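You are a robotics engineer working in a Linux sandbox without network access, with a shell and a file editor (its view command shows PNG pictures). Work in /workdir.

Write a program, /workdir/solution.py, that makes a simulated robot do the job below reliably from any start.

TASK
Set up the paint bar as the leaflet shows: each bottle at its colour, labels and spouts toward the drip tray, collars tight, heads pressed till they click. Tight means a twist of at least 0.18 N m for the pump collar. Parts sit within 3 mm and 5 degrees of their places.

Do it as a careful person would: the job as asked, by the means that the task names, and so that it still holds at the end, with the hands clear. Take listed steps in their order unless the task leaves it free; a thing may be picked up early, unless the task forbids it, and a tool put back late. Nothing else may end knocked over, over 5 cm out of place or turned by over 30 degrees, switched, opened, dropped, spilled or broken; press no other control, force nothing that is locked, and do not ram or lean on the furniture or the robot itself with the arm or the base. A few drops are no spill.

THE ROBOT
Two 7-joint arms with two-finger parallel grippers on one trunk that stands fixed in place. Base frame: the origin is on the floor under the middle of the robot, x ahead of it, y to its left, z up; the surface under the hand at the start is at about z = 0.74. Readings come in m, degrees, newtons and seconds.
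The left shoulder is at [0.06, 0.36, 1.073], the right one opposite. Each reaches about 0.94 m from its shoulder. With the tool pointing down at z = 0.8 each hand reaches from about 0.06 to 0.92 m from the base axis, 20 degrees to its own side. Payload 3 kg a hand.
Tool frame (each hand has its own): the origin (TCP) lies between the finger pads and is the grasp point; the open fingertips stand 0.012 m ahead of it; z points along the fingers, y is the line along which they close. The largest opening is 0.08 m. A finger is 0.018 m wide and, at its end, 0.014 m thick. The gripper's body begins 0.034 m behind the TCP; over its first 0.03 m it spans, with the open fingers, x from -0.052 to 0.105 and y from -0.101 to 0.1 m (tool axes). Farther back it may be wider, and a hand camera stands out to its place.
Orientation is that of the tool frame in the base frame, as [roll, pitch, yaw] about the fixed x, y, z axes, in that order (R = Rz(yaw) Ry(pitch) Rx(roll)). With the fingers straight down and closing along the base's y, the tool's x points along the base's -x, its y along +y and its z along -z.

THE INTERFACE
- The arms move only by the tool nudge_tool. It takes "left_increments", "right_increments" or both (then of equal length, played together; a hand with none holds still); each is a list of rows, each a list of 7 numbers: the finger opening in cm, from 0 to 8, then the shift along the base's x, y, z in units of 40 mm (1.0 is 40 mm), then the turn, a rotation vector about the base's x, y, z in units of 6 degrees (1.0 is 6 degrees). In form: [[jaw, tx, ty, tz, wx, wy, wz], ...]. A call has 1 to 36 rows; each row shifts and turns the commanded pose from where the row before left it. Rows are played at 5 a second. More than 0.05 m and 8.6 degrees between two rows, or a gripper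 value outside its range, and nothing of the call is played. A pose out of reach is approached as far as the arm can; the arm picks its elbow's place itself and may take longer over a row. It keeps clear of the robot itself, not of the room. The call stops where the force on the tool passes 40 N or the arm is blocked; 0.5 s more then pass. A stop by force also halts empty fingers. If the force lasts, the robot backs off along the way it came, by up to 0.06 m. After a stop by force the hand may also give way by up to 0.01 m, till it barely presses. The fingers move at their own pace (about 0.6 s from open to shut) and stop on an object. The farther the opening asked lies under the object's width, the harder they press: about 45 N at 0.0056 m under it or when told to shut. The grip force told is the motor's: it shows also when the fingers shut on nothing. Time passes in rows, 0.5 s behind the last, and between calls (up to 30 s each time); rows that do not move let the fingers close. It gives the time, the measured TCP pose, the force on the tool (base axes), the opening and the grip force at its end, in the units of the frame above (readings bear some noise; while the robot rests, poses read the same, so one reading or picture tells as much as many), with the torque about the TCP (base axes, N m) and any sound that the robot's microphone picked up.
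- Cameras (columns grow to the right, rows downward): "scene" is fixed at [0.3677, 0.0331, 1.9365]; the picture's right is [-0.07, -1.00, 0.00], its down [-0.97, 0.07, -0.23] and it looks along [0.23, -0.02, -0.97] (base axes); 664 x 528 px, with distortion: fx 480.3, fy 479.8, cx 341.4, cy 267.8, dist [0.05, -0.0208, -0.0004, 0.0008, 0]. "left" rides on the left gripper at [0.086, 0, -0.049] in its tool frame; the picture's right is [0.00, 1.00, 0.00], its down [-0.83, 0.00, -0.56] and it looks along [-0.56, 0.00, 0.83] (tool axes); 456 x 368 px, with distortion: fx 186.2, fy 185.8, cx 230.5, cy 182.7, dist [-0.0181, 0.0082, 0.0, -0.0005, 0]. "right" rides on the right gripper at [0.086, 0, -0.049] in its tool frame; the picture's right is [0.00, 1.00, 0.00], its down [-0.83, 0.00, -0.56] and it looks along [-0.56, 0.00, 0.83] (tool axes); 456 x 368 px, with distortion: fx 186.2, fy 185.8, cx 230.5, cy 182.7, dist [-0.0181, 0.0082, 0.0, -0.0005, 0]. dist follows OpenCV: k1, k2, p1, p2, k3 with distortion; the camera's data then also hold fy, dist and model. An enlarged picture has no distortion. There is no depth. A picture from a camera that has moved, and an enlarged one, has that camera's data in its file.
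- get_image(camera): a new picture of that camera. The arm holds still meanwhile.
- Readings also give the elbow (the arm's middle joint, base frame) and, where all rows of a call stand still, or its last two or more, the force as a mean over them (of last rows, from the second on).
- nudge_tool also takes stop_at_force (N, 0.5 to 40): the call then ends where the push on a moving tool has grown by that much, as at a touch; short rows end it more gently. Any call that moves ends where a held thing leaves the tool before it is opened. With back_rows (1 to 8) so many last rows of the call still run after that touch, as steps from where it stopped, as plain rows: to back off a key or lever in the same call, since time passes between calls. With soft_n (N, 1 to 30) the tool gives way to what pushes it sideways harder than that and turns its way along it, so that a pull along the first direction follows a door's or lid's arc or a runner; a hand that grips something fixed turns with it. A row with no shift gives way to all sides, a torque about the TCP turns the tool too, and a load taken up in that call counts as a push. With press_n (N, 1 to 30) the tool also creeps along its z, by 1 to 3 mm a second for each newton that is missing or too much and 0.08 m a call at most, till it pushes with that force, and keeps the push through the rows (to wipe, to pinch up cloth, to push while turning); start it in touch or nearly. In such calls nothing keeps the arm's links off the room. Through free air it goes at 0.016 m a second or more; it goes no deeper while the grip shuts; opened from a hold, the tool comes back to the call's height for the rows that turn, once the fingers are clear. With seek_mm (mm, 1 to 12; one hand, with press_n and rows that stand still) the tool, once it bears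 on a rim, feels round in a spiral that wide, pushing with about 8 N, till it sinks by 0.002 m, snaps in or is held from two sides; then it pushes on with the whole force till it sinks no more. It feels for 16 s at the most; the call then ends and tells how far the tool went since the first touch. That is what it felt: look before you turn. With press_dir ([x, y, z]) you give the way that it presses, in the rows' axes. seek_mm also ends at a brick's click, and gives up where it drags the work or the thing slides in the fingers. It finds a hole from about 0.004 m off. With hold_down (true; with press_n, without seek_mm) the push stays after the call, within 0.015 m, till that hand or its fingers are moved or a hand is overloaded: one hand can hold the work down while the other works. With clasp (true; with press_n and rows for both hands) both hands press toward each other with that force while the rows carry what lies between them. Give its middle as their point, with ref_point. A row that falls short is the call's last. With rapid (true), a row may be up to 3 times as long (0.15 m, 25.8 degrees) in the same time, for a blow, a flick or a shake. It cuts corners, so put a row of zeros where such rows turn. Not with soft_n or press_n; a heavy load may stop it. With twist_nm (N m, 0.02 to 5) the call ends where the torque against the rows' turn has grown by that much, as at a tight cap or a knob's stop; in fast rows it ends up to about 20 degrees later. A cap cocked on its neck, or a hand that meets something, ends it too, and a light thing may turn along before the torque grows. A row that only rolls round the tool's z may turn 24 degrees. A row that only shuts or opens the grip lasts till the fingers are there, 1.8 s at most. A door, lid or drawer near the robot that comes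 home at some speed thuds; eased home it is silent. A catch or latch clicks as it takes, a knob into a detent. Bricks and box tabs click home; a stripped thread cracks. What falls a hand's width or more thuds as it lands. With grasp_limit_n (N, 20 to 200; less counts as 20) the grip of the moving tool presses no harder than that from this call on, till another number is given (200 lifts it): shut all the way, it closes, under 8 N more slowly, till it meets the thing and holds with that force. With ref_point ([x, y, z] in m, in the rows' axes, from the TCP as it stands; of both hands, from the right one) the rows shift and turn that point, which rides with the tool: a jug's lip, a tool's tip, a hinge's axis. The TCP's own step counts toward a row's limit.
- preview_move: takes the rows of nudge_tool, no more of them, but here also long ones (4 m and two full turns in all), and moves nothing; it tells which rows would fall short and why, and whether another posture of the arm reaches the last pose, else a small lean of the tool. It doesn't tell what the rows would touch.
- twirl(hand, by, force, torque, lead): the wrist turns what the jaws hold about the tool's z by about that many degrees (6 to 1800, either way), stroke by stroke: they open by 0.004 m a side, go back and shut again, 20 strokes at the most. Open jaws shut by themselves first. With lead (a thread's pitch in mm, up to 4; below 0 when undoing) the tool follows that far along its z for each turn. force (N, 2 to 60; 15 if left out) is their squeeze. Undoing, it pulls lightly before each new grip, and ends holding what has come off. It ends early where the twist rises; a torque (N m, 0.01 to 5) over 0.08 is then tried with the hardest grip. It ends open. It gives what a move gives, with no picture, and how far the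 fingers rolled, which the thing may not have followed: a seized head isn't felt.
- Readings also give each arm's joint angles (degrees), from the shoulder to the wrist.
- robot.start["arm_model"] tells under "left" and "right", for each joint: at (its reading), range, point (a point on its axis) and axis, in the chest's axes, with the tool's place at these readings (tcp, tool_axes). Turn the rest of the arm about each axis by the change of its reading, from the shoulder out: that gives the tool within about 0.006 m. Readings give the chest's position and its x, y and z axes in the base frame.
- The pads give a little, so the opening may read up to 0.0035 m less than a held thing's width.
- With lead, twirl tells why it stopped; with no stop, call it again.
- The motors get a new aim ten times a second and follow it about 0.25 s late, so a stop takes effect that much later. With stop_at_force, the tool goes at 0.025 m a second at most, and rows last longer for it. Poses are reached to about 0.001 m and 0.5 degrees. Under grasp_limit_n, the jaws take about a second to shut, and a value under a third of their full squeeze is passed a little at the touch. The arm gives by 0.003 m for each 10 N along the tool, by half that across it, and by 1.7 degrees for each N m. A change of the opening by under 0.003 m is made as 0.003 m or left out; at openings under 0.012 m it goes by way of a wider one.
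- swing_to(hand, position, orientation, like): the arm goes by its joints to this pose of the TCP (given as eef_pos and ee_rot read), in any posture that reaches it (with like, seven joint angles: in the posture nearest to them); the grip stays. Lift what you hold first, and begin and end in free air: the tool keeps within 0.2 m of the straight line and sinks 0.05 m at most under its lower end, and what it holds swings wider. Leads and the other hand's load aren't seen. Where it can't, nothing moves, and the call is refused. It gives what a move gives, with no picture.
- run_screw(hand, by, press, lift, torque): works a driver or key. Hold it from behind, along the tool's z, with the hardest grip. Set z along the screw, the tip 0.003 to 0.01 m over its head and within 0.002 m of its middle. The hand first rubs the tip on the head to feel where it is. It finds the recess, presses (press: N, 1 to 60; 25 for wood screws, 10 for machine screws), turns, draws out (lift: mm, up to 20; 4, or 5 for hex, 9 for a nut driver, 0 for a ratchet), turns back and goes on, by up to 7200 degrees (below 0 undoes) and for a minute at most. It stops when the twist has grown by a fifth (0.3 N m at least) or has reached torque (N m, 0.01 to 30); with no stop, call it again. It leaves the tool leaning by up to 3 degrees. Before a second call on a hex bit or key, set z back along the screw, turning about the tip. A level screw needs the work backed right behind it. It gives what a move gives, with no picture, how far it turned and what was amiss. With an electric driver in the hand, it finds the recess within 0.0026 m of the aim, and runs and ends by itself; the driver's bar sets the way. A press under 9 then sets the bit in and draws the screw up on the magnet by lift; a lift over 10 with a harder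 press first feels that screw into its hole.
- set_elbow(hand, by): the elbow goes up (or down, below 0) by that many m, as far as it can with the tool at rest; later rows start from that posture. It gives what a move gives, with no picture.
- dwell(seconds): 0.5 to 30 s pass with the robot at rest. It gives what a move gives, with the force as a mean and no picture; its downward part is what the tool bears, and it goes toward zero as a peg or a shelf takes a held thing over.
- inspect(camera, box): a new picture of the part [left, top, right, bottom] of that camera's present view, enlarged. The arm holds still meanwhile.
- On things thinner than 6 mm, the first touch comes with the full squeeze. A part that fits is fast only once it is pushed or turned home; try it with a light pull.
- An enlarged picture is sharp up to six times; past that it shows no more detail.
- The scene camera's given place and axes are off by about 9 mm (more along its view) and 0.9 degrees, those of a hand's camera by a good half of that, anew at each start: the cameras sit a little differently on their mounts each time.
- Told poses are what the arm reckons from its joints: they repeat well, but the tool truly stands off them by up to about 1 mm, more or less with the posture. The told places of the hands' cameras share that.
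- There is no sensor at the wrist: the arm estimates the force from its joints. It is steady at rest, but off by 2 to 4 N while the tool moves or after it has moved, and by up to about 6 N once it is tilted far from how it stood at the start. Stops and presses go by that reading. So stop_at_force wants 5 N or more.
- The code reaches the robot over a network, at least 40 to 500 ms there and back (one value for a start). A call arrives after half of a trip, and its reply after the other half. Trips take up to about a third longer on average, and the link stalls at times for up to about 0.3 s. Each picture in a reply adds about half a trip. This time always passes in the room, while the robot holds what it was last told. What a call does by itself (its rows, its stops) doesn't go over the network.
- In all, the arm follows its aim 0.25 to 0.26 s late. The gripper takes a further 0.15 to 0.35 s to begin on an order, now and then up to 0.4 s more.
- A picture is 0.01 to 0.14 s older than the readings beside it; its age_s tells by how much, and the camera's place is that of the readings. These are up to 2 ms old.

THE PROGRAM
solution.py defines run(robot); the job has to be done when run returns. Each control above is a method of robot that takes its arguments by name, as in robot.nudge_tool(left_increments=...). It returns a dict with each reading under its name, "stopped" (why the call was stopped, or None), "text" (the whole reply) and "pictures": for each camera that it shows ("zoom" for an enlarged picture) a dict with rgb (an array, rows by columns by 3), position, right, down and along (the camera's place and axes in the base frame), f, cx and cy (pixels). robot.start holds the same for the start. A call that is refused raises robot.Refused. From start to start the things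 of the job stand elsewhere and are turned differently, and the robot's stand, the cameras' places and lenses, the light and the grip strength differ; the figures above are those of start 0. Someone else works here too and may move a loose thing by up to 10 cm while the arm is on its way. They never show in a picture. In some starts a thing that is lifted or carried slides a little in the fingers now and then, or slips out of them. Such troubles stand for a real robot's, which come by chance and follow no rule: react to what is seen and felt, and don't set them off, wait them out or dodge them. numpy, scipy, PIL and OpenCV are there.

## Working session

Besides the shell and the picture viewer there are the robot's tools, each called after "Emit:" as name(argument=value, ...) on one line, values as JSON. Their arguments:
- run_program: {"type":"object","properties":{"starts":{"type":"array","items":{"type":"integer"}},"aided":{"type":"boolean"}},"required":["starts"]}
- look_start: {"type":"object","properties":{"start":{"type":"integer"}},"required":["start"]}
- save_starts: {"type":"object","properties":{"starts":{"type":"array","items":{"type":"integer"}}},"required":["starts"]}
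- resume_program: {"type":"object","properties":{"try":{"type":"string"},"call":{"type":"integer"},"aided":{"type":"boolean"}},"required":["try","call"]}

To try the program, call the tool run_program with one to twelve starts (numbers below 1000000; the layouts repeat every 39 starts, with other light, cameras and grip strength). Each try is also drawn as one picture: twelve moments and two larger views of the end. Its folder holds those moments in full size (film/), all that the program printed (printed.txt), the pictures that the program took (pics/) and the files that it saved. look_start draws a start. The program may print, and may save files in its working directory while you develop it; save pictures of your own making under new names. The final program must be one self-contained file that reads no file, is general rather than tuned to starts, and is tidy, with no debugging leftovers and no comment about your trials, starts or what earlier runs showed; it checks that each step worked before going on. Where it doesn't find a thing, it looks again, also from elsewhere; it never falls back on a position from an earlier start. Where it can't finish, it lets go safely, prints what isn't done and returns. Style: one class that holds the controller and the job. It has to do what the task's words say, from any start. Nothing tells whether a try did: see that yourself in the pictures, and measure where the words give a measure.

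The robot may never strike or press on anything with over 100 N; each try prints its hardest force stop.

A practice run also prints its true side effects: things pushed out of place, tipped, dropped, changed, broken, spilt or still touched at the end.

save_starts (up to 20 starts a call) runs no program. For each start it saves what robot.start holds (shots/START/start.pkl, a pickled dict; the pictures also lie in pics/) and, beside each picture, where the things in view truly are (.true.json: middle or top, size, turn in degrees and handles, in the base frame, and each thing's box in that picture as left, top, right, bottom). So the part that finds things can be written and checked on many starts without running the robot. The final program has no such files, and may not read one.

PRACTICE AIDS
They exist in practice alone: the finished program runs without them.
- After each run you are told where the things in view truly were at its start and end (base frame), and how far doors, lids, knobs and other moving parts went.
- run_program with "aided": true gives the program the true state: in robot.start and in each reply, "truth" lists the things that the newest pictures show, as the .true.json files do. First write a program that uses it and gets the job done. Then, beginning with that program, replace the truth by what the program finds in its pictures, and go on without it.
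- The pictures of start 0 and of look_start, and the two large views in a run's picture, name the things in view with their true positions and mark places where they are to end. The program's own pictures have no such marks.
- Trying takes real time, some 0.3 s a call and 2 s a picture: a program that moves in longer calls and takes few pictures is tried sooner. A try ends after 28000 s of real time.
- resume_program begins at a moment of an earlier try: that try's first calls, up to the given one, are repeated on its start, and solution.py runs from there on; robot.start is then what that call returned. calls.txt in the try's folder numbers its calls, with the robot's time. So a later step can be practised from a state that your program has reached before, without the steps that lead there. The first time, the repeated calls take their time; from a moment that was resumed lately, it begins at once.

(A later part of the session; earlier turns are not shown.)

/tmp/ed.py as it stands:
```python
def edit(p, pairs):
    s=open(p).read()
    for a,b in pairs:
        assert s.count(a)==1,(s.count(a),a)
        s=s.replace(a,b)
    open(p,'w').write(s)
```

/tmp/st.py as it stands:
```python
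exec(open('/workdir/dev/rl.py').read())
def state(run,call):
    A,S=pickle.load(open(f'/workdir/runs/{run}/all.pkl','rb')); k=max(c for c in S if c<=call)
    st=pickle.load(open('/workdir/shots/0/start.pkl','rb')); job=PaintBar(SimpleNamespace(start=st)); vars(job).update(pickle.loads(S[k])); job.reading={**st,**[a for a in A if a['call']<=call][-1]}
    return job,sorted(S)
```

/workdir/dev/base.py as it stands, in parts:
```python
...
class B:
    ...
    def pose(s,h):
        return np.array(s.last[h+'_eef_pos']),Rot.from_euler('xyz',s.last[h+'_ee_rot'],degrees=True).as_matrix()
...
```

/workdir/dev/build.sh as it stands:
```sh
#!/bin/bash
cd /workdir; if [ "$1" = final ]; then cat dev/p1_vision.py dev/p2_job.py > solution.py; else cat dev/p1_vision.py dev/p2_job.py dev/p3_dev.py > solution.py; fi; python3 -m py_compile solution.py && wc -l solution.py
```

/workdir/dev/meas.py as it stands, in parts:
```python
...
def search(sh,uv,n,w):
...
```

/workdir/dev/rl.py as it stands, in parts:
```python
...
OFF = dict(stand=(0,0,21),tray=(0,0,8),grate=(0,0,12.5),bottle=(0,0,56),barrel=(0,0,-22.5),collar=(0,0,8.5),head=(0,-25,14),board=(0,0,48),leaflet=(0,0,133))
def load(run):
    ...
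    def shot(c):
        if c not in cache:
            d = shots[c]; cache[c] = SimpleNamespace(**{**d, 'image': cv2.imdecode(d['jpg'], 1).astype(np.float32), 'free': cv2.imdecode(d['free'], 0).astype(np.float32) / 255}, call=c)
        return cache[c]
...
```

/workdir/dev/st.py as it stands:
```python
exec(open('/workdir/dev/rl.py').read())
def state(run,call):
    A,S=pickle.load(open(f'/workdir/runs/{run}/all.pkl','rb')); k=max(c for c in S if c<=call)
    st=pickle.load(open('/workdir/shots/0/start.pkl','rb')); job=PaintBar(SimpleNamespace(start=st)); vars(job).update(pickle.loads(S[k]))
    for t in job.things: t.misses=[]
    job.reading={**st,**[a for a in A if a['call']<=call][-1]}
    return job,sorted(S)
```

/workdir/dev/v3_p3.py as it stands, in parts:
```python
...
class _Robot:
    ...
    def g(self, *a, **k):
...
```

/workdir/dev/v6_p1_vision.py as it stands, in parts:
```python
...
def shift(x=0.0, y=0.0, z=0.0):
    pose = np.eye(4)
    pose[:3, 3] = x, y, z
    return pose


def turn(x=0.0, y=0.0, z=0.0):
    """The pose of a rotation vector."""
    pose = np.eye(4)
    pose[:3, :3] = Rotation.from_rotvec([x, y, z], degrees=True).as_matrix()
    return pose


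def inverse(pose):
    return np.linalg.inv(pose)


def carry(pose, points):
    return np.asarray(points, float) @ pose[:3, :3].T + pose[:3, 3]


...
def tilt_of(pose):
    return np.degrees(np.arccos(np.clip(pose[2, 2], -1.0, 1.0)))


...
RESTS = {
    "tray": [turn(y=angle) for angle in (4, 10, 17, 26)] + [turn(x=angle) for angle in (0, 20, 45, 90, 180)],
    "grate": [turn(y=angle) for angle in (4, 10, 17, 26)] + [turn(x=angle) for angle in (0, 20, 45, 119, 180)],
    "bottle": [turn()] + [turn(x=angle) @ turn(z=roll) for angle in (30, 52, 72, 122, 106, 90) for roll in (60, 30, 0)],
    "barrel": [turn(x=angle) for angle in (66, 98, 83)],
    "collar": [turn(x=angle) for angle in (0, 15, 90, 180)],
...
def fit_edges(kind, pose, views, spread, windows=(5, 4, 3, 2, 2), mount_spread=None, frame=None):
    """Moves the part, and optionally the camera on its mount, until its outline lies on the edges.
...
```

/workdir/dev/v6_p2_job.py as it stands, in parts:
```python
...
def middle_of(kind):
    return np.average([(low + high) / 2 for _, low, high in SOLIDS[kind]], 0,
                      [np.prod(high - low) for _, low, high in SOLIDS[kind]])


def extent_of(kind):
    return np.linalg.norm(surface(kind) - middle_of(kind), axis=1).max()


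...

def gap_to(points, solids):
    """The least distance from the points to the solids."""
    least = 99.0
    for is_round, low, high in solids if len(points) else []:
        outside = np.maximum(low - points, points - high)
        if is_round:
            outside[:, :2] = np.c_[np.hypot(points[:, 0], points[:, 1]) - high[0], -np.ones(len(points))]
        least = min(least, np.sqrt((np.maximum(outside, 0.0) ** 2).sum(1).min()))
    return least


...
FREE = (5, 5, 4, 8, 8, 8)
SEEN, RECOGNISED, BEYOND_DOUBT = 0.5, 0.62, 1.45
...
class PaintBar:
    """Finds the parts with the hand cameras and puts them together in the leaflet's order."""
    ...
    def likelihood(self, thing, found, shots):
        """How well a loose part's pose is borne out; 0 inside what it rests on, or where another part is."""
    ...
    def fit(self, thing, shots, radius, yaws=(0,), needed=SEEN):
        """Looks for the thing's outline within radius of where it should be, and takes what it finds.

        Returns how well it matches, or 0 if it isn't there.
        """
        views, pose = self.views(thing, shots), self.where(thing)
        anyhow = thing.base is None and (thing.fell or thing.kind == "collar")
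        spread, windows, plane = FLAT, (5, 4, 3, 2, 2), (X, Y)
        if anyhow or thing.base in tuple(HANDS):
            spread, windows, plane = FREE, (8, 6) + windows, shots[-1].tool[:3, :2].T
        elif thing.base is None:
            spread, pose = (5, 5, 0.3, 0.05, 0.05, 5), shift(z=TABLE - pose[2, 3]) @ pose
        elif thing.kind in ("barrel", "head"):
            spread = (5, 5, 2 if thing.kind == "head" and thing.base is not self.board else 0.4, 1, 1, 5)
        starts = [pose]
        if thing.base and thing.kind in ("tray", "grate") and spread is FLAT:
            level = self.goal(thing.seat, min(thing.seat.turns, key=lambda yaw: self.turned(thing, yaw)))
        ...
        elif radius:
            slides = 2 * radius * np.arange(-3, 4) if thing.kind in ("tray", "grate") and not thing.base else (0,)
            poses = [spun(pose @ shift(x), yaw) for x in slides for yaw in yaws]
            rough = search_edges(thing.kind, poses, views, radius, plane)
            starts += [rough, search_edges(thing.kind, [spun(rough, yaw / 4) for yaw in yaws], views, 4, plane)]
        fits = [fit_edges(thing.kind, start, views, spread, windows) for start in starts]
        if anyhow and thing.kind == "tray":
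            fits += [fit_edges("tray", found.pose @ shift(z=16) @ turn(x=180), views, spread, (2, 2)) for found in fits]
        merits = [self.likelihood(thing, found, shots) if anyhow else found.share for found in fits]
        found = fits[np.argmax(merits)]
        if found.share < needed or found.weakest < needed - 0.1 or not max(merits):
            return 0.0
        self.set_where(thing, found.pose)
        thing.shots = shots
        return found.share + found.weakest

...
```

View /tmp/m.png

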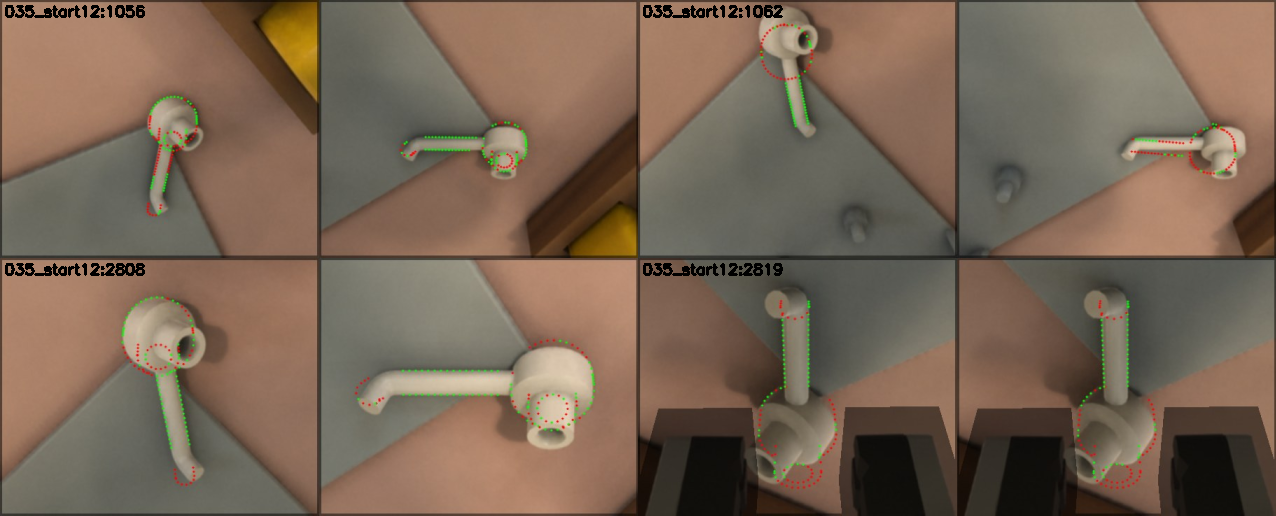

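```bash
cd /workdir; cat dev/rl.py; cat dev/qs.py; cat dev/fallentest.py | head -40; cat dev/mc.py | head -30; ls runs | sed 's/_start.*//' | sort | uniq -c | tail -10; df -h . | tail -1
```

```text
import pickle, sys, numpy as np, cv2
from types import SimpleNamespace
exec(open('/workdir/dev/p1_vision.py').read()); exec(open('/workdir/dev/p2_job.py').read())
np.set_printoptions(suppress=True, precision=1, linewidth=200)
OFF = dict(stand=(0,0,21),tray=(0,0,8),grate=(0,0,12.5),bottle=(0,0,56),barrel=(0,0,-22.5),collar=(0,0,8.5),head=(0,-25,14),board=(0,0,48),leaflet=(0,0,133))
def load(run):
    fits, shots = pickle.load(open(f'/workdir/runs/{run}/fits.pkl', 'rb'))
    cache = {}
    def shot(c):
        if c not in cache:
            d = shots[c]; cache[c] = SimpleNamespace(**{**d, 'image': cv2.imdecode(d['jpg'], 1).astype(np.float32), 'free': cv2.imdecode(d['free'], 0).astype(np.float32) / 255}, call=c)
        return cache[c]
    for f in fits: f['V'] = lambda f=f: [(shot(c), cam, [(p, SOLIDS[n]) for p, n in bl]) for c, cam, bl in f['views']]
    return {f['n']: f for f in fits}, shot, shots
def err(f, pose):
    c = carry(pose, OFF[f['kind']]); ts = [t for t in f['truth'] if f['kind'] != 'stand' or t['name'].endswith('stand')]
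    if not ts: return np.full(3, np.nan)
    t = min(ts, key=lambda t: np.linalg.norm(np.array(t['centre']) * 1000 - c)); return c - np.array(t['centre']) * 1000
def overlay(kind, p, view, k=1):
    shot, cam, bl = view
    im = np.clip(shot.image, 0, 255).astype(np.uint8)[..., ::-1].copy(); im[shot.free < .5] //= 2
    im = cv2.resize(im, None, fx=k, fy=k, interpolation=cv2.INTER_CUBIC)
    e = edge_samples(kind, p, shot, cam, bl)
    if len(e.pixels):
        g, ok = nearest_edges(shot, e, 2)
        for u, kk in zip(e.pixels, ok & (abs(g) < np.maximum(1.2, .4 * e.scale))): cv2.circle(im, tuple((((u + .5) * k - .5) * 8).round().astype(int).tolist()), 8, (0, 255, 0) if kk else (0, 0, 255), -1, cv2.LINE_AA, 3)
    return im
def sheet(ims, cols, path='/tmp/m.png'):
    ims = list(ims) + [np.zeros_like(ims[0])] * (-len(ims) % cols)
    cv2.imwrite(path, np.vstack([np.hstack(ims[i:i + cols]) for i in range(0, len(ims), cols)]))
def groups(kind, pose, views, w=6):
    """median residual (mm) per run of samples with the same z and radius"""
    out = {}
    for shot, cam, bl in views:
        e = edge_samples(kind, pose, shot, cam, bl)
        if not len(e.pixels): continue
        pts, _ = outline(kind, carry(inverse(pose), cam[:3, 3])); px = project(shot, carry(inverse(cam) @ pose, pts))
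        g, ok = nearest_edges(shot, e, w); centre = px.mean(0)
        for u, n, gg, o, sc in zip(e.pixels, e.normals, g, ok, e.scale):
            p = pts[np.abs(px - u).sum(1).argmin()]
            if o: out.setdefault(round(p[2]), []).append(gg / sc * np.sign(n @ (u - centre)))
    return out
def surveys(pattern):
    """groups of consecutive whole pictures"""
    import glob
    for d in sorted(glob.glob(f'/workdir/runs/{pattern}')):
        run = d.split('/')[-1]; F, shot, shots = load(run); group = []
        for c in sorted(shots) + [None]:
            if c is not None and shots[c]['f'] < 200 and abs(shots[c]['tool'][2, 3] - 1110) < 12: group.append(c)
            else:
                for i in range(0, len(group) - 3, 8): yield run, [shot(k) for k in group[i:i + 8]]
                group = []
import re,glob,sys,collections,numpy as np
G=collections.defaultdict(list)
for f in sorted(sum((glob.glob(f'/workdir/runs/{r}_start*/out.txt') for r in sys.argv[1].split(',')),[])):
    best={}
    for l in open(f):
        m=re.match(r'\s*(\d+)\s+\d+\s+fit#(\d+) (\w+) n(\d+) q ([\d.]+)/([\d.]+) at \[([^]]*)\].*err \[([^]]*)\].*tilt ([\d.]+)/(\d+)',l)
        if not m: continue
        call,n,kind,nv,q,w=m.group(1),m.group(2),m.group(3),int(m.group(4)),float(m.group(5)),float(m.group(6))
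        if nv not in (2,3): continue
        z=float(m.group(7).split()[2]); e=np.abs(np.array(m.group(8).split(),float)).max()
        k=(call,kind)
        if k not in best or q>best[k][0]: best[k]=(q,w,e,z,float(m.group(9)),int(m.group(10)),f.split('/')[-2],call)
    for (call,kind),b in best.items():
        place='fallen' if b[4]>12 else ('high' if b[3]>(845 if kind!='bottle' else 748) else 'low')
        G[kind,place,b[2]<6].append(b)
for k in sorted(G):
    v=sorted(G[k],reverse=not k[2])
    if k[2]: print(k,len(v),'lowest',' '.join('%.2f/%.2f'%b[:2] for b in v[:7]),'| 5%% %.2f'%np.percentile([b[0] for b in v],5))
    else: print(k,len(v),'   highest',' '.join('%.2f/%.2f(%s:%s)'%(b[0],b[1],b[6].replace('_start','/'),b[7]) for b in v[:4] if b[0]>.45))
exec(open('/workdir/dev/rl.py').read()); import time, multiprocessing as mp
G=pickle.load(open('/tmp/fallen.pkl','rb'))
def V(g):
    return [(SimpleNamespace(**{**d,'image':cv2.imdecode(d['jpg'],1).astype(np.float32),'free':cv2.imdecode(d['free'],0).astype(np.float32)/255}),cam,[(p,SOLIDS[n]) for p,n in bl]) for d,cam,bl in g['views']]
def one(i):
    g=G[i]; cv2.setNumThreads(1); kind=g['kind']; views=V(g); job=PaintBar.__new__(PaintBar)
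    job.things=[]; job.stand=job.board=job.leaflet=None
    for p,n in g['views'][0][2]:
        t=job.add(n,pose=p)
        if n in('stand','board'): setattr(job,n,t)
        if n=='tray' and p[2,3]>748: t.lost=True
    job.stand=job.stand or job.add('stand',pose=shift(5000)); job.board=job.board or job.add('board',pose=shift(5000)); job.grate=next((t for t in job.things if t.kind=='grate' and t.pose[2,3]>750),None)
    if job.grate: job.grate.done=True
    else: job.grate=job.add('grate',pose=shift(5000))
    th=job.add(kind,pose=shift(*(g['mid']-middle_of(kind)))); th.fell=True; job.views=lambda t,s:views; t0=time.time()
    ok=job.fit(th,[v[0] for v in views],18+extent_of(kind)/8,needed=RECOGNISED)
    e=carry(th.pose,OFF[kind])-np.array(g['t']['centre'])*1000
    return i,ok,e,tilt_of(th.pose),time.time()-t0,th.pose
if __name__=='__main__':
    kinds=sys.argv[1].split(','); idx=[i for i,g in enumerate(G) if g['kind'] in kinds and (g['kind']!='collar' or g['t']['tilt']>20 or i%4==0)]
    with mp.Pool(2) as P: R=P.map(one,idx,1)
    n=0
    for i,ok,e,tilt,dt,_ in R:
        g=G[i]; near=np.linalg.norm(np.array(g['t']['centre'])[:2]*1000-g['mid'][:2])<32
        good=(ok and np.abs(e).max()<3.5 and abs(tilt-g['t']['tilt'])<6) or (not ok and not near); n+=good
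        if not good: print(i,g['run'],g['n'],g['kind'],'views',len(g['views']),'near' if near else 'far','found' if ok else 'NOT',e,'tilt %.0f/%d'%(tilt,g['t']['tilt']),'z',g['t']['foot_top_z'][0])
    print(n,'of',len(R),'max time %.0f'%max(r[4] for r in R))
__name__,main='x',__name__
exec(open('/workdir/dev/cases.py').read()); import multiprocessing as mp, glob
__name__=main
RUNS=[d.split('/')[-1] for d in sorted(glob.glob('/workdir/runs/027_start*'))]
JOBS={}
def job_for(run,kind):
    if (run,kind) not in JOBS:
        calls=[int(l.split()[0]) for l in open(f'/workdir/runs/{run}/out.txt') if ' install ' in l and kind in l]
        JOBS[run,kind]=[pickle.dumps({k:v for k,v in vars(state(run,c)[0]).items() if k!='robot'}) for c in calls[:3]]
    return JOBS[run,kind]
def sample_case(kind,seed):
    rng=np.random.default_rng(seed)
    while True:
        job=PaintBar.__new__(PaintBar); js=job_for(RUNS[seed%len(RUNS)],kind); vars(job).update(pickle.loads(js[rng.integers(len(js))]))
        th=next((t for t in job.parts if t.kind==kind and not t.done),None)
        if th is None: continue
        a,b=job.where(th)[:2,3],job.goal(th.seat)[:2,3]; xy=a+(b-a)*max(0,rng.uniform(-.5,1))+rng.normal(0,35,2)
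        if 55<carry(inverse(job.board.pose),(*xy,TABLE))[1]: continue
        on=np.all(np.abs(carry(inverse(job.board.pose),(*xy,TABLE))[:2])<115)
        rests={'head':RESTS['head'][:1]+RESTS['head'][2:],'bottle':RESTS['bottle'][2:],'collar':[turn(),turn(x=90),turn(x=180)]}.get(kind,RESTS[kind])
        pose=resting(kind,turn(z=rng.uniform(0,360))@rests[rng.integers(len(rests))],(*xy,TABLE+6.3*on+.3))
        if all(gap_to(carry(inverse(job.where(o)),carry(pose,surface(kind))),SOLIDS[o.kind])>0.05 for o in job.others(th)):
            th.base,th.pose,th.fell=None,pose,True; return job,th
def one(a):
    job,th=sample_case(*a); t=time.time(); lying=make_seat(None,th.pose); pinches=make_pinches(th.kind,th.pose)
    p=job.plan(th,th.seat); r='direct' if p else 'pinch' if pinches and job.plan(th,lying,grips=pinches,among=1) else 'grab' if job.plan(th,lying,grips=pinches+make_grabs(th.kind,th.pose),among=1) else 'NONE'
    return r,carry(inverse(job.board.pose)@th.pose,middle_of(th.kind))[:2],carry(inverse(job.stand.pose)@th.pose,middle_of(th.kind))[:2],tilt_of(th.pose),a[1]
if __name__=='__main__':
    import collections
    for kind in sys.argv[1].split(','):
      6 026
     12 027
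     10 028
     10 029
      2 030
      1 031
      6 032
      6 033
     12 034
      5 035
/dev/vda        252G   13G   69G  16% /
```

```bash
cd /workdir; cat > dev/restart.py <<'E'
exec(open('/workdir/dev/rl.py').read()); import glob, collections, time, multiprocessing as mp
def tipped(kind,pose,angle):
    m=shift(*middle_of(kind))
    return [pose@m@turn(*(angle*a))@inverse(m) for a in (X,-X,Y,-Y)]
def score(f,r):
    c=carry(r.pose,OFF[f['kind']]); ts=f['truth']
    if not ts: return 999,999
    t=min(ts,key=lambda t:np.linalg.norm(np.array(t['centre'])*1000-c))
    return np.linalg.norm(np.array(t['centre'])*1000-c),abs(tilt_of(r.pose)-t['tilt'])
def one(run):
    cv2.setNumThreads(1); F,shot,_=load(run); G=collections.defaultdict(list); out=[]
    for f in F.values():
        a=f['args'][0]
        if a and tuple(a[0])==FREE and len(f['views'])==3: G[f['kind'],tuple(v[0] for v in f['views'])].append(f)
    keys=[k for k in G if len(G[k])>3]
    if len(keys)>90: keys=keys[:60]+keys[-30:]
    for k in keys:
        fs=G[k]; f=max(fs,key=lambda f:f['q']); V=f['V'](); kind=k[0]; a=f['args'][0]
        top=sorted(fs,key=lambda f:-f['q'])[:3]
        R=[fit_edges(kind,g['prior'],V,*a) for g in top]; b=max(R,key=lambda r:r.share+r.weakest); t=time.time()
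        N=[fit_edges(kind,p,V,*a) for p in tipped(kind,b.pose,22)]; n=max([b]+N,key=lambda r:r.share+r.weakest)
        out.append((run,k[1][-1],kind,b.share,b.weakest,*score(f,b),n.share,n.weakest,*score(f,n),time.time()-t))
        import gc
        shot.__closure__[0].cell_contents.clear() if isinstance(shot.__closure__[0].cell_contents,dict) and len(shot.__closure__[0].cell_contents)<50 else None
    return out
if __name__=='__main__':
    runs=[d.split('/')[-1] for r in sys.argv[1].split(',') for d in sorted(glob.glob(f'/workdir/runs/{r}_start*'))]
    with mp.Pool(2,maxtasksperchild=1) as P: R=sum(P.map(one,runs,1),[])
    pickle.dump(R,open('/tmp/restart.pkl','wb')); print(len(R))
E
time python3 dev/restart.py 032,033,035
```

```text
426
real	1m40.726s
user	3m1.896s
sys	0m0.813s
```

```bash
cd /workdir; python3 - <<'E'
import pickle,collections
R=pickle.load(open('/tmp/restart.pkl','rb'))
ok=lambda s,w: s>=.62 and w>=.52
C=collections.Counter()
for r in R:
    run,call,kind,s0,w0,e0,t0,s1,w1,e1,t1,dt=r
    c0=('T' if e0<4.5 and t0<7 else 'near' if e0<12 else 'F') if ok(s0,w0) else '-'
    c1=('T' if e1<4.5 and t1<7 else 'near' if e1<12 else 'F') if ok(s1,w1) else '-'
    C[kind,c0,c1]+=1
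    if c0!=c1 or c1 in('F','near'): print(run,call,kind,c0,'%.2f/%.2f e%.0f t%.0f'%(s0,w0,e0,t0),'->',c1,'%.2f/%.2f e%.0f t%.0f'%(s1,w1,e1,t1),'%.1fs'%dt)
for k in sorted(C): print(k,C[k])
E
```

```text
032_start13 1283 head - 0.60/0.57 e3 t6 -> T 0.62/0.58 e4 t0 0.3s
032_start13 1290 head - 0.62/0.47 e297 t91 -> F 0.62/0.53 e297 t110 0.4s
032_start13 1314 head F 0.65/0.53 e181 t94 -> F 0.65/0.53 e181 t94 0.2s
032_start13 1351 head near 0.66/0.55 e1 t8 -> T 0.96/0.91 e1 t0 0.4s
032_start13 1357 head - 0.57/0.53 e2 t10 -> T 0.67/0.60 e2 t2 0.4s
032_start17 150 tray near 1.00/0.93 e2 t179 -> near 1.00/0.93 e2 t179 0.1s
032_start17 160 tray near 1.00/0.94 e2 t180 -> near 1.00/0.94 e2 t180 0.2s
032_start44 360 bottle - 0.58/0.51 e135 t33 -> F 0.63/0.58 e133 t10 0.2s
032_start44 595 bottle - 0.59/0.55 e135 t34 -> F 0.65/0.53 e133 t9 0.2s
032_start44 868 bottle F 0.65/0.62 e96 t90 -> F 0.65/0.62 e96 t90 0.2s
032_start44 1052 bottle F 0.63/0.60 e98 t91 -> F 0.63/0.60 e98 t91 0.2s
032_start44 1100 bottle - 0.48/0.48 e10 t17 -> T 0.69/0.55 e4 t2 0.3s
032_start44 1656 collar F 0.91/0.85 e41 t171 -> F 0.91/0.85 e41 t171 0.2s
032_start44 1666 collar F 0.91/0.87 e41 t171 -> F 0.91/0.87 e41 t171 0.2s
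032_start8 976 collar F 0.92/0.89 e199 t179 -> F 0.93/0.89 e198 t179 0.3s
032_start8 988 collar F 0.82/0.78 e198 t178 -> F 0.82/0.78 e198 t178 0.2s
032_start8 1329 head - 0.60/0.48 e2 t3 -> T 0.93/0.84 e1 t1 0.2s
032_start8 1344 head - 0.82/0.50 e229 t91 -> F 0.83/0.54 e224 t61 0.3s
032_start8 1353 head - 0.55/0.45 e6 t13 -> T 0.93/0.81 e1 t1 0.2s
032_start8 1366 head - 0.57/0.54 e4 t11 -> T 0.63/0.56 e4 t7 0.2s
033_start11 168 tray near 0.94/0.75 e2 t180 -> near 0.94/0.75 e2 t180 0.0s
033_start44 172 tray near 1.00/0.94 e1 t180 -> near 1.00/0.94 e1 t180 0.1s
033_start6 170 tray near 1.00/0.94 e2 t180 -> near 1.00/0.94 e2 t180 0.1s
035_start11 158 tray near 0.89/0.81 e2 t177 -> near 0.89/0.81 e2 t177 0.0s
035_start11 169 tray near 0.94/0.73 e2 t179 -> near 0.94/0.73 e2 t179 0.0s
035_start11 200 tray near 0.85/0.79 e5 t177 -> near 0.85/0.79 e5 t177 0.0s
035_start11 210 tray near 0.92/0.68 e2 t179 -> near 0.92/0.68 e2 t179 0.0s
035_start11 681 barrel F 0.69/0.54 e62 t24 -> F 0.69/0.54 e62 t24 0.3s
035_start11 695 barrel F 0.62/0.57 e71 t9 -> F 0.62/0.57 e71 t9 0.2s
035_start11 720 barrel - 0.59/0.47 e85 t28 -> F 0.62/0.57 e86 t13 0.3s
035_start12 135 grate F 0.99/0.96 e16 t179 -> F 0.99/0.96 e16 t179 0.2s
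035_start12 1056 head - 0.59/0.56 e3 t28 -> near 0.67/0.63 e1 t7 0.4s
035_start12 1075 head F 0.64/0.55 e225 t64 -> F 0.64/0.55 e225 t64 0.3s
035_start12 1113 head - 0.68/0.50 e212 t70 -> F 0.65/0.54 e210 t64 0.2s
035_start12 1126 head F 0.63/0.58 e161 t94 -> F 0.74/0.66 e163 t78 0.3s
035_start12 1189 head near 0.65/0.59 e12 t139 -> near 0.78/0.71 e12 t122 0.4s
035_start12 1233 head - 0.60/0.55 e159 t91 -> F 0.63/0.58 e161 t66 0.3s
035_start12 1245 head F 0.66/0.56 e213 t65 -> F 0.66/0.56 e213 t65 0.3s
035_start12 1257 head F 0.63/0.54 e159 t88 -> F 0.63/0.57 e163 t71 0.3s
035_start12 1316 head F 0.69/0.65 e13 t139 -> F 0.69/0.65 e13 t139 0.4s
035_start12 1372 head F 0.88/0.62 e212 t69 -> F 0.88/0.62 e212 t69 0.2s
035_start12 1384 head F 0.63/0.56 e154 t62 -> F 0.63/0.56 e154 t62 0.3s
035_start12 1446 head - 0.61/0.57 e4 t53 -> near 0.63/0.57 e3 t17 0.4s
035_start12 1514 head F 0.65/0.53 e153 t65 -> F 0.78/0.59 e155 t43 0.3s
035_start12 2547 head F 0.63/0.57 e154 t91 -> F 0.63/0.57 e154 t91 0.3s
035_start12 2626 head - 0.60/0.56 e3 t26 -> T 0.81/0.73 e1 t0 0.4s
035_start12 2645 head - 0.60/0.55 e152 t87 -> F 0.63/0.61 e151 t107 0.3s
035_start12 2666 head - 0.83/0.45 e162 t71 -> F 0.68/0.63 e157 t82 0.2s
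035_start12 2678 head - 0.57/0.54 e152 t87 -> F 0.64/0.57 e155 t60 0.3s
035_start12 2684 head - 0.68/0.50 e145 t107 -> F 0.82/0.65 e147 t130 0.3s
035_start12 2697 head F 0.65/0.57 e161 t94 -> F 0.71/0.59 e163 t76 0.3s
035_start12 2756 head near 0.69/0.59 e3 t26 -> T 0.91/0.85 e1 t1 0.4s
035_start12 2769 head F 0.81/0.56 e140 t105 -> F 0.81/0.56 e140 t105 0.2s
035_start12 2776 head - 0.64/0.46 e146 t105 -> F 0.64/0.55 e148 t125 0.3s
035_start12 2808 head - 0.61/0.51 e3 t27 -> near 0.66/0.62 e1 t11 0.4s
035_start17 154 tray near 1.00/0.94 e2 t179 -> near 1.00/0.94 e2 t179 0.0s
035_start17 164 tray near 0.95/0.76 e2 t179 -> near 0.95/0.76 e2 t179 0.0s
035_start17 1351 head - 0.55/0.50 e305 t66 -> F 0.72/0.62 e304 t44 0.3s
035_start7 102 tray near 0.99/0.94 e2 t179 -> near 0.99/0.94 e2 t179 0.0s
035_start7 155 tray near 0.99/0.91 e1 t180 -> near 0.99/0.91 e1 t180 0.0s
('barrel', '-', '-') 7
('barrel', '-', 'F') 1
('barrel', 'F', 'F') 2
('barrel', 'T', 'T') 16
('bottle', '-', '-') 74
('bottle', '-', 'F') 2
('bottle', '-', 'T') 1
('bottle', 'F', 'F') 2
('bottle', 'T', 'T') 47
('collar', 'F', 'F') 4
('collar', 'T', 'T') 46
('grate', 'F', 'F') 1
('grate', 'T', 'T') 11
('head', '-', '-') 73
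('head', '-', 'F') 10
('head', '-', 'T') 6
('head', '-', 'near') 3
('head', 'F', 'F') 12
('head', 'T', 'T') 83
('head', 'near', 'T') 2
('head', 'near', 'near') 1
('tray', 'T', 'T') 9
('tray', 'near', 'near') 13
```

```bash
cd /workdir; cat dev/ed.py; python3 - <<'E'
exec(open('/workdir/dev/ed.py').read())
edit('/workdir/dev/p2_job.py',[
('''def gap_to(points, solids):''','''def tipped(kind, pose, angle):
    """The pose tipped by the angle to each of the part's four sides, about its middle."""
    middle = shift(*middle_of(kind))
    return [pose @ middle @ turn(*(angle * axis)) @ inverse(middle) for axis in (X, -X, Y, -Y)]


def gap_to(points, solids):'''),
('''        Returns how well it matches, or 0 if it isn't there.
        """
        views, pose''','''        Returns how well it matches, or 0 if it isn't there.
        """
        def merit(found):
            return self.likelihood(thing, found, shots) if anyhow else found.share

        views, pose'''),
('''        merits = [self.likelihood(thing, found, shots) if anyhow else found.share for found in fits]
        found = fits[np.argmax(merits)]
        if found.share < needed or found.weakest < needed - 0.1 or not max(merits):
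''','''        found = max(fits, key=merit)
        for angle in (25, 15, 8):
            if anyhow and radius and 0 < merit(found) < BEYOND_DOUBT:
                found = max([found] + [fit_edges(thing.kind, start, views, spread, windows)
                                       for start in tipped(thing.kind, found.pose, angle)], key=merit)
        if found.share < needed or found.weakest < needed - 0.1 or not merit(found):
'''),
])
E
cat > dev/refit.py <<'E'
__name__,main='x',__name__
exec(open('/workdir/dev/st.py').read()); import glob, collections, time, re, multiprocessing as mp
__name__=main
NEW=PaintBar.fit
_g=dict(globals()); exec(open('/workdir/dev/v6_p2_job.py').read(),_g); OLD=_g['PaintBar'].fit
def one(run):
    cv2.setNumThreads(1); F,shot,_=load(run); G=collections.defaultdict(list); out=[]
    for f in F.values():
        a=f['args'][0]
        if a and tuple(a[0])==FREE and len(f['views'])==3: G[f['kind'],tuple(v[0] for v in f['views'])].append(f)
    keys=[k for k in G if len(G[k])>3]
    if len(keys)>90: keys=keys[:30]+keys[-20:]
    I=[(int(l.split()[0]),int(re.search(r'(\d+)\s*$',l).group(1))) for l in open(f'/workdir/runs/{run}/out.txt') if ' install ' in l]
    for k in keys:
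        fs=G[k]; f=fs[0]; kind=k[0]; call=k[1][-1]
        if max(g['q'] for g in fs)>.88 or max(g['q'] for g in fs)<.35: continue
        job,_=state(run,call); n=[i for c,i in I if c<call][-1]; th=job.things[n]
        if th.kind!=kind: continue
        V=f['V'](); job.views=lambda t,s:V; job.camera=lambda s:s.camera; row=[run,call,kind]
        for fit in (OLD,NEW):
            th.base,th.pose,th.fell=None,f['prior'],True
            m=fit(job,th,[v[0] for v in V],18+extent_of(kind)/8,needed=RECOGNISED); c=carry(th.pose,OFF[kind])
            t=min(f['truth'],key=lambda t:np.linalg.norm(np.array(t['centre'])*1000-c))
            row+=[m,np.linalg.norm(np.array(t['centre'])*1000-c),abs(tilt_of(th.pose)-t['tilt'])]
        out.append(row)
    return out
if __name__=='__main__':
    runs=[d.split('/')[-1] for r in sys.argv[1].split(',') for d in sorted(glob.glob(f'/workdir/runs/{r}_start*'))]
    with mp.Pool(2,maxtasksperchild=1) as P: R=sum(P.map(one,runs,1),[])
    C=collections.Counter(); cls=lambda m,e,t:'-' if not m else 'T' if e<4.5 and t<7 else 'near' if e<12 else 'F'
    for r in R:
        a,b=cls(*r[3:6]),cls(*r[6:9]); C[r[2],a,b]+=1
        if a!=b or b in('F','near'): print(*r[:3],a,'%.2f e%.0f t%.0f'%tuple(r[3:6]),'->',b,'%.2f e%.0f t%.0f'%tuple(r[6:9]))
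    for k in sorted(C): print(k,C[k])
E
time timeout 570 python3 dev/refit.py 035
```

```text
def edit(p, pairs):
    s=open(p).read()
    for a,b in pairs:
        assert s.count(a)==1,(s.count(a),a)
        s=s.replace(a,b)
    open(p,'w').write(s)
real	9m30.018s
user	9m1.929s
sys	0m5.336s
```

```bash
cd /workdir; pgrep -af refit; diff dev/v6_p2_job.py dev/p2_job.py; free -m
```

```text
95a96,101
> def tipped(kind, pose, angle):
>     """The pose tipped by the angle to each of the part's four sides, about its middle."""
>     middle = shift(*middle_of(kind))
>     return [pose @ middle @ turn(*(angle * axis)) @ inverse(middle) for axis in (X, -X, Y, -Y)]
> 
> 
540a547,549
>         def merit(found):
>             return self.likelihood(thing, found, shots) if anyhow else found.share
> 
565,567c574,579
<         merits = [self.likelihood(thing, found, shots) if anyhow else found.share for found in fits]
<         found = fits[np.argmax(merits)]
<         if found.share < needed or found.weakest < needed - 0.1 or not max(merits):
---
>         found = max(fits, key=merit)
>         for angle in (25, 15, 8):
>             if anyhow and radius and 0 < merit(found) < BEYOND_DOUBT:
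>                 found = max([found] + [fit_edges(thing.kind, start, views, spread, windows)
>                                        for start in tipped(thing.kind, found.pose, angle)], key=merit)
>         if found.share < needed or found.weakest < needed - 0.1 or not merit(found):
               total        used        free      shared  buff/cache   available
Mem:            3984         352        3635          13         230        3631
Swap:              0           0           0
```

```bash
cd /workdir; python3 - <<'E'
exec(open('/workdir/dev/ed.py').read())
edit('/workdir/dev/refit.py',[("job.camera=lambda s:s.camera;","job.camera=lambda s:s.camera; job.rests=lambda *a:[g['prior'] for g in fs[1:1+len(RESTS[kind])]];")])
E
time timeout 560 python3 dev/refit.py 032,033,035
```

```text
032_start13 1276 head - 0.00 e44 t72 -> T 1.82 e1 t1
032_start13 1283 head - 0.00 e19 t72 -> T 1.90 e1 t1
032_start13 1351 head near 1.21 e1 t8 -> T 1.86 e1 t0
032_start8 988 collar F 1.61 e198 t178 -> F 1.61 e198 t178
032_start8 1329 head - 0.00 e44 t89 -> T 1.76 e1 t1
032_start8 1335 head - 0.00 e54 t77 -> T 1.75 e1 t1
032_start8 1353 head - 0.00 e31 t77 -> T 1.73 e1 t1
032_start8 1366 head - 0.00 e44 t77 -> T 1.72 e1 t1
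035_start11 726 barrel - 0.00 e37 t8 -> T 1.60 e0 t0
035_start12 1056 head - 0.00 e16 t58 -> T 1.59 e2 t0
035_start12 1189 head - 0.00 e16 t58 -> T 1.74 e2 t0
035_start12 2756 head near 1.27 e3 t26 -> T 1.80 e1 t0
035_start12 2808 head - 0.00 e3 t27 -> T 1.85 e0 t0
('barrel', '-', '-') 7
('barrel', '-', 'T') 1
('barrel', 'T', 'T') 1
('bottle', '-', '-') 30
('bottle', 'T', 'T') 26
('collar', '-', '-') 11
('collar', 'F', 'F') 1
('collar', 'T', 'T') 24
('head', '-', '-') 51
('head', '-', 'T') 9
('head', 'T', 'T') 22
('head', 'near', 'T') 2
('tray', '-', '-') 2
('tray', 'T', 'T') 1
real	4m5.453s
user	7m30.899s
sys	0m11.374s
```

```bash
cd /workdir; cat > dev/tight2.py <<'E'
import pickle,sys,glob,numpy as np
verbose=len(sys.argv)>2
for d in sorted(glob.glob(f'/workdir/runs/{sys.argv[1]}_start*'), key=lambda d:int(d.split('start')[1])):
    A,_=pickle.load(open(d+'/all.pkl','rb')); L=open(d+'/out.txt').read().split('\n'); out=[]
    for i,l in enumerate(L):
        if ' tighten ' not in l: continue
        c=int(l.split()[0]); h='left' if 'left' in l else 'right'; at=np.array(A[c+4][h+'_eef_pos'][:2])*1000
        end=int(next(m for m in L[i:] if ' twists ' in m).split()[0])
        def get(a,name):
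            ts=[t for t in a['truth'] or [] if name in t['name'] and np.hypot(*(np.array(t['centre'][:2])*1000-at))<12]
            return ts[0] if ts else None
        rows=[(a['call'],get(a,'collar'),get(a,'bottle'),a[h+'_ft_torque'][2] if h+'_ft_torque' in a else 0,a.get(h+'_width',0)) for a in A[c-1:end+12]]
        rows=[r for r in rows if r[1]]
        yaw=np.degrees(np.unwrap(np.radians([r[1]['yaw'] for r in rows])))
        if verbose:
            print(' '.join(f"{r[0]-c}:{yaw[0]-y:.0f}@{r[1]['centre'][2]*1000:.1f}" for r,y in zip(rows,yaw))); continue
        b=[r[2]['yaw'] for r in rows if r[2]]
        out.append(f"{yaw[0]-yaw[-1]+((b[-1]-b[0]+180)%360-180 if b else 0):.0f} (z {rows[0][1]['centre'][2]*1000:.1f}>{rows[-1][1]['centre'][2]*1000:.1f}, n{len(rows)})")
    print(d.split('/')[-1],out)
    if verbose: break
E
python3 dev/tight2.py 034 v; python3 dev/tight2.py 034
```

```text
0:0@868.0 1:0@868.0 2:0@868.0 3:0@868.0 4:0@868.0 5:0@868.0 6:0@868.0 7:0@868.0 8:23@868.0 9:48@868.0 10:72@868.0 11:95@867.0 12:120@867.0 13:144@867.0 14:168@867.0 15:192@867.0 16:216@866.0 17:239@866.0 18:264@866.0 19:288@866.0 20:288@866.0 21:288@866.0 22:288@866.0 23:288@866.0 24:288@866.0 25:288@866.0 26:288@866.0 27:288@866.0 28:288@866.0 29:288@866.0 30:288@866.0 31:312@866.0 32:336@865.0 33:360@865.0 34:384@865.0 35:408@865.0 36:432@864.0 37:456@864.0 38:480@864.0 39:504@864.0 40:528@864.0 41:552@863.0 42:576@863.0 43:576@863.0 44:576@863.0 45:576@863.0 46:576@863.0 47:576@863.0 48:576@863.0 49:576@863.0 50:576@863.0 51:576@863.0 52:576@863.0 53:600@863.0 54:624@863.0 55:648@863.0 56:672@862.0 57:695@862.0 58:720@862.0 59:744@862.0 60:768@862.0 61:792@862.0 62:816@861.0 63:840@861.0 64:864@861.0 65:864@861.0 66:864@861.0 67:864@861.0 68:864@861.0 69:864@861.0 70:864@861.0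 71:864@861.0 72:864@861.0 73:864@861.0 74:864@861.0 75:864@861.0 76:888@861.0 77:910@861.0 78:913@860.0 79:913@860.0 80:913@861.0 81:911@860.0 82:911@860.0 83:911@860.0 84:911@860.0 85:911@860.0 86:911@860.0 87:911@860.0 88:911@860.0 89:911@860.0 90:911@860.0 91:911@860.0 92:911@860.0 93:911@860.0 94:911@860.0 95:911@860.0
0:0@868.0 1:0@868.0 2:0@868.0 3:0@868.0 4:0@868.0 5:0@868.0 6:0@868.0 7:0@868.0 8:0@868.0 9:24@868.0 10:48@868.0 11:72@868.0 12:96@867.0 13:120@867.0 14:144@867.0 15:168@867.0 16:192@867.0 17:216@866.0 18:240@866.0 19:264@866.0 20:288@866.0 21:288@866.0 22:288@866.0 23:288@866.0 24:288@866.0 25:288@866.0 26:288@866.0 27:288@866.0 28:288@866.0 29:288@866.0 30:288@866.0 31:288@866.0 32:312@866.0 33:336@866.0 34:360@865.0 35:384@865.0 36:408@865.0 37:432@865.0 38:456@865.0 39:480@864.0 40:504@864.0 41:528@864.0 42:552@864.0 43:576@864.0 44:576@863.0 45:576@863.0 46:576@863.0 47:576@863.0 48:576@863.0 49:576@863.0 50:576@863.0 51:576@863.0 52:576@863.0 53:576@863.0 54:576@863.0 55:600@863.0 56:624@863.0 57:648@863.0 58:672@862.0 59:696@862.0 60:720@862.0 61:744@862.0 62:769@862.0 63:793@861.0 64:817@861.0 65:841@861.0 66:865@861.0 67:865@861.0 68:865@861.0 69:865@861.0 70:865@861.0 71:865@861.0 72:865@861.0 73:865@861.0 74:865@861.0 75:866@861.0 76:889@861.0 77:909@861.0 78:913@861.0 79:913@861.0 80:914@860.0 81:910@860.0 82:910@860.0 83:910@860.0 84:910@860.0 85:910@860.0 86:910@860.0 87:910@860.0 88:910@860.0 89:910@860.0 90:910@860.0 91:910@860.0 92:910@860.0 93:910@860.0 94:910@860.0 95:910@860.0
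0:0@868.0 1:0@868.0 2:0@868.0 3:0@868.0 4:0@868.0 5:0@868.0 6:0@868.0 7:0@868.0 8:0@868.0 9:24@868.0 10:48@868.0 11:71@867.0 12:96@867.0 13:119@867.0 14:144@867.0 15:168@867.0 16:192@867.0 17:215@866.0 18:240@866.0 19:264@866.0 20:288@866.0 21:288@866.0 22:288@866.0 23:288@866.0 24:288@866.0 25:288@866.0 26:288@866.0 27:288@866.0 28:288@866.0 29:288@866.0 30:288@866.0 31:312@865.0 32:336@866.0 33:359@866.0 34:383@865.0 35:407@865.0 36:431@866.0 37:455@865.0 38:479@864.0 39:503@864.0 40:527@864.0 41:551@864.0 42:574@863.0 43:574@863.0 44:574@863.0 45:574@863.0 46:574@863.0 47:574@863.0 48:574@863.0 49:574@863.0 50:574@863.0 51:574@863.0 52:574@863.0 53:574@863.0 54:574@863.0 55:598@863.0 56:622@863.0 57:646@863.0 58:670@862.0 59:694@862.0 60:718@862.0 61:743@862.0 62:766@862.0 63:790@861.0 64:814@861.0 65:838@861.0 66:862@861.0 67:862@861.0 68:862@861.0 69:862@861.0 70:862@861.0 71:862@861.0 72:862@861.0 73:862@861.0 74:862@861.0 75:862@861.0 76:862@861.0 77:862@861.0 78:886@861.0 79:909@860.0 80:919@860.0 81:919@860.0 82:919@861.0 83:916@861.0 84:916@860.0 85:916@860.0 86:916@860.0 87:916@860.0 88:916@860.0 89:916@860.0 90:916@860.0 91:916@860.0 92:916@860.0 93:916@860.0 94:916@860.0 95:916@860.0 96:916@860.0 97:916@860.0
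034_start79 []
034_start79 ['911 (z 868.0>860.0, n96)', '911 (z 868.0>860.0, n96)', '916 (z 868.0>860.0, n98)']
034_start80 ['911 (z 868.0>860.0, n100)', '910 (z 868.0>860.0, n94)', '912 (z 868.0>860.0, n97)']
034_start81 ['913 (z 868.0>860.0, n94)', '914 (z 868.0>860.0, n91)', '914 (z 868.0>860.0, n97)']
034_start83 ['912 (z 868.0>860.0, n93)', '912 (z 868.0>860.0, n93)', '916 (z 868.0>860.0, n94)']
034_start86 ['911 (z 868.0>860.0, n94)', '911 (z 868.0>860.0, n92)', '911 (z 868.0>860.0, n94)']
034_start88 ['909 (z 868.0>860.0, n95)', '911 (z 868.0>860.0, n95)', '912 (z 868.0>860.0, n98)']
034_start89 ['910 (z 868.0>860.0, n88)', '910 (z 868.0>860.0, n97)', '910 (z 868.0>860.0, n96)']
034_start91 ['914 (z 868.0>860.0, n91)', '918 (z 868.0>860.0, n89)', '916 (z 868.0>860.0, n95)']
034_start93 ['911 (z 868.0>860.0, n96)', '910 (z 868.0>860.0, n94)', '916 (z 868.0>860.0, n99)']
034_start94 ['913 (z 868.0>860.0, n95)', '912 (z 868.0>860.0, n97)', '912 (z 868.0>860.0, n89)']
034_start95 ['912 (z 868.0>860.0, n101)', '911 (z 868.0>860.0, n96)', '913 (z 868.0>860.0, n94)']
034_start96 ['914 (z 868.0>860.0, n93)', '913 (z 868.0>860.0, n100)', '914 (z 868.0>860.0, n99)']
```

```bash
cd /workdir; cp dev/p1_vision.py dev/v7_p1_vision.py; cp dev/p2_job.py dev/v7_p2_job.py; dev/build.sh final; awk 'length>120' solution.py | wc -l; grep -n "open(\|pickle\|truth\|import " solution.py; md5sum solution.py
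```

```text
1840 solution.py
0
7:import functools
8:import itertools
9:from types import SimpleNamespace
11:import cv2
12:import numpy as np
13:from scipy.linalg import eigh
14:from scipy.spatial.transform import Rotation
da639233be30c3090ce400bb7514f3ff  solution.py
```

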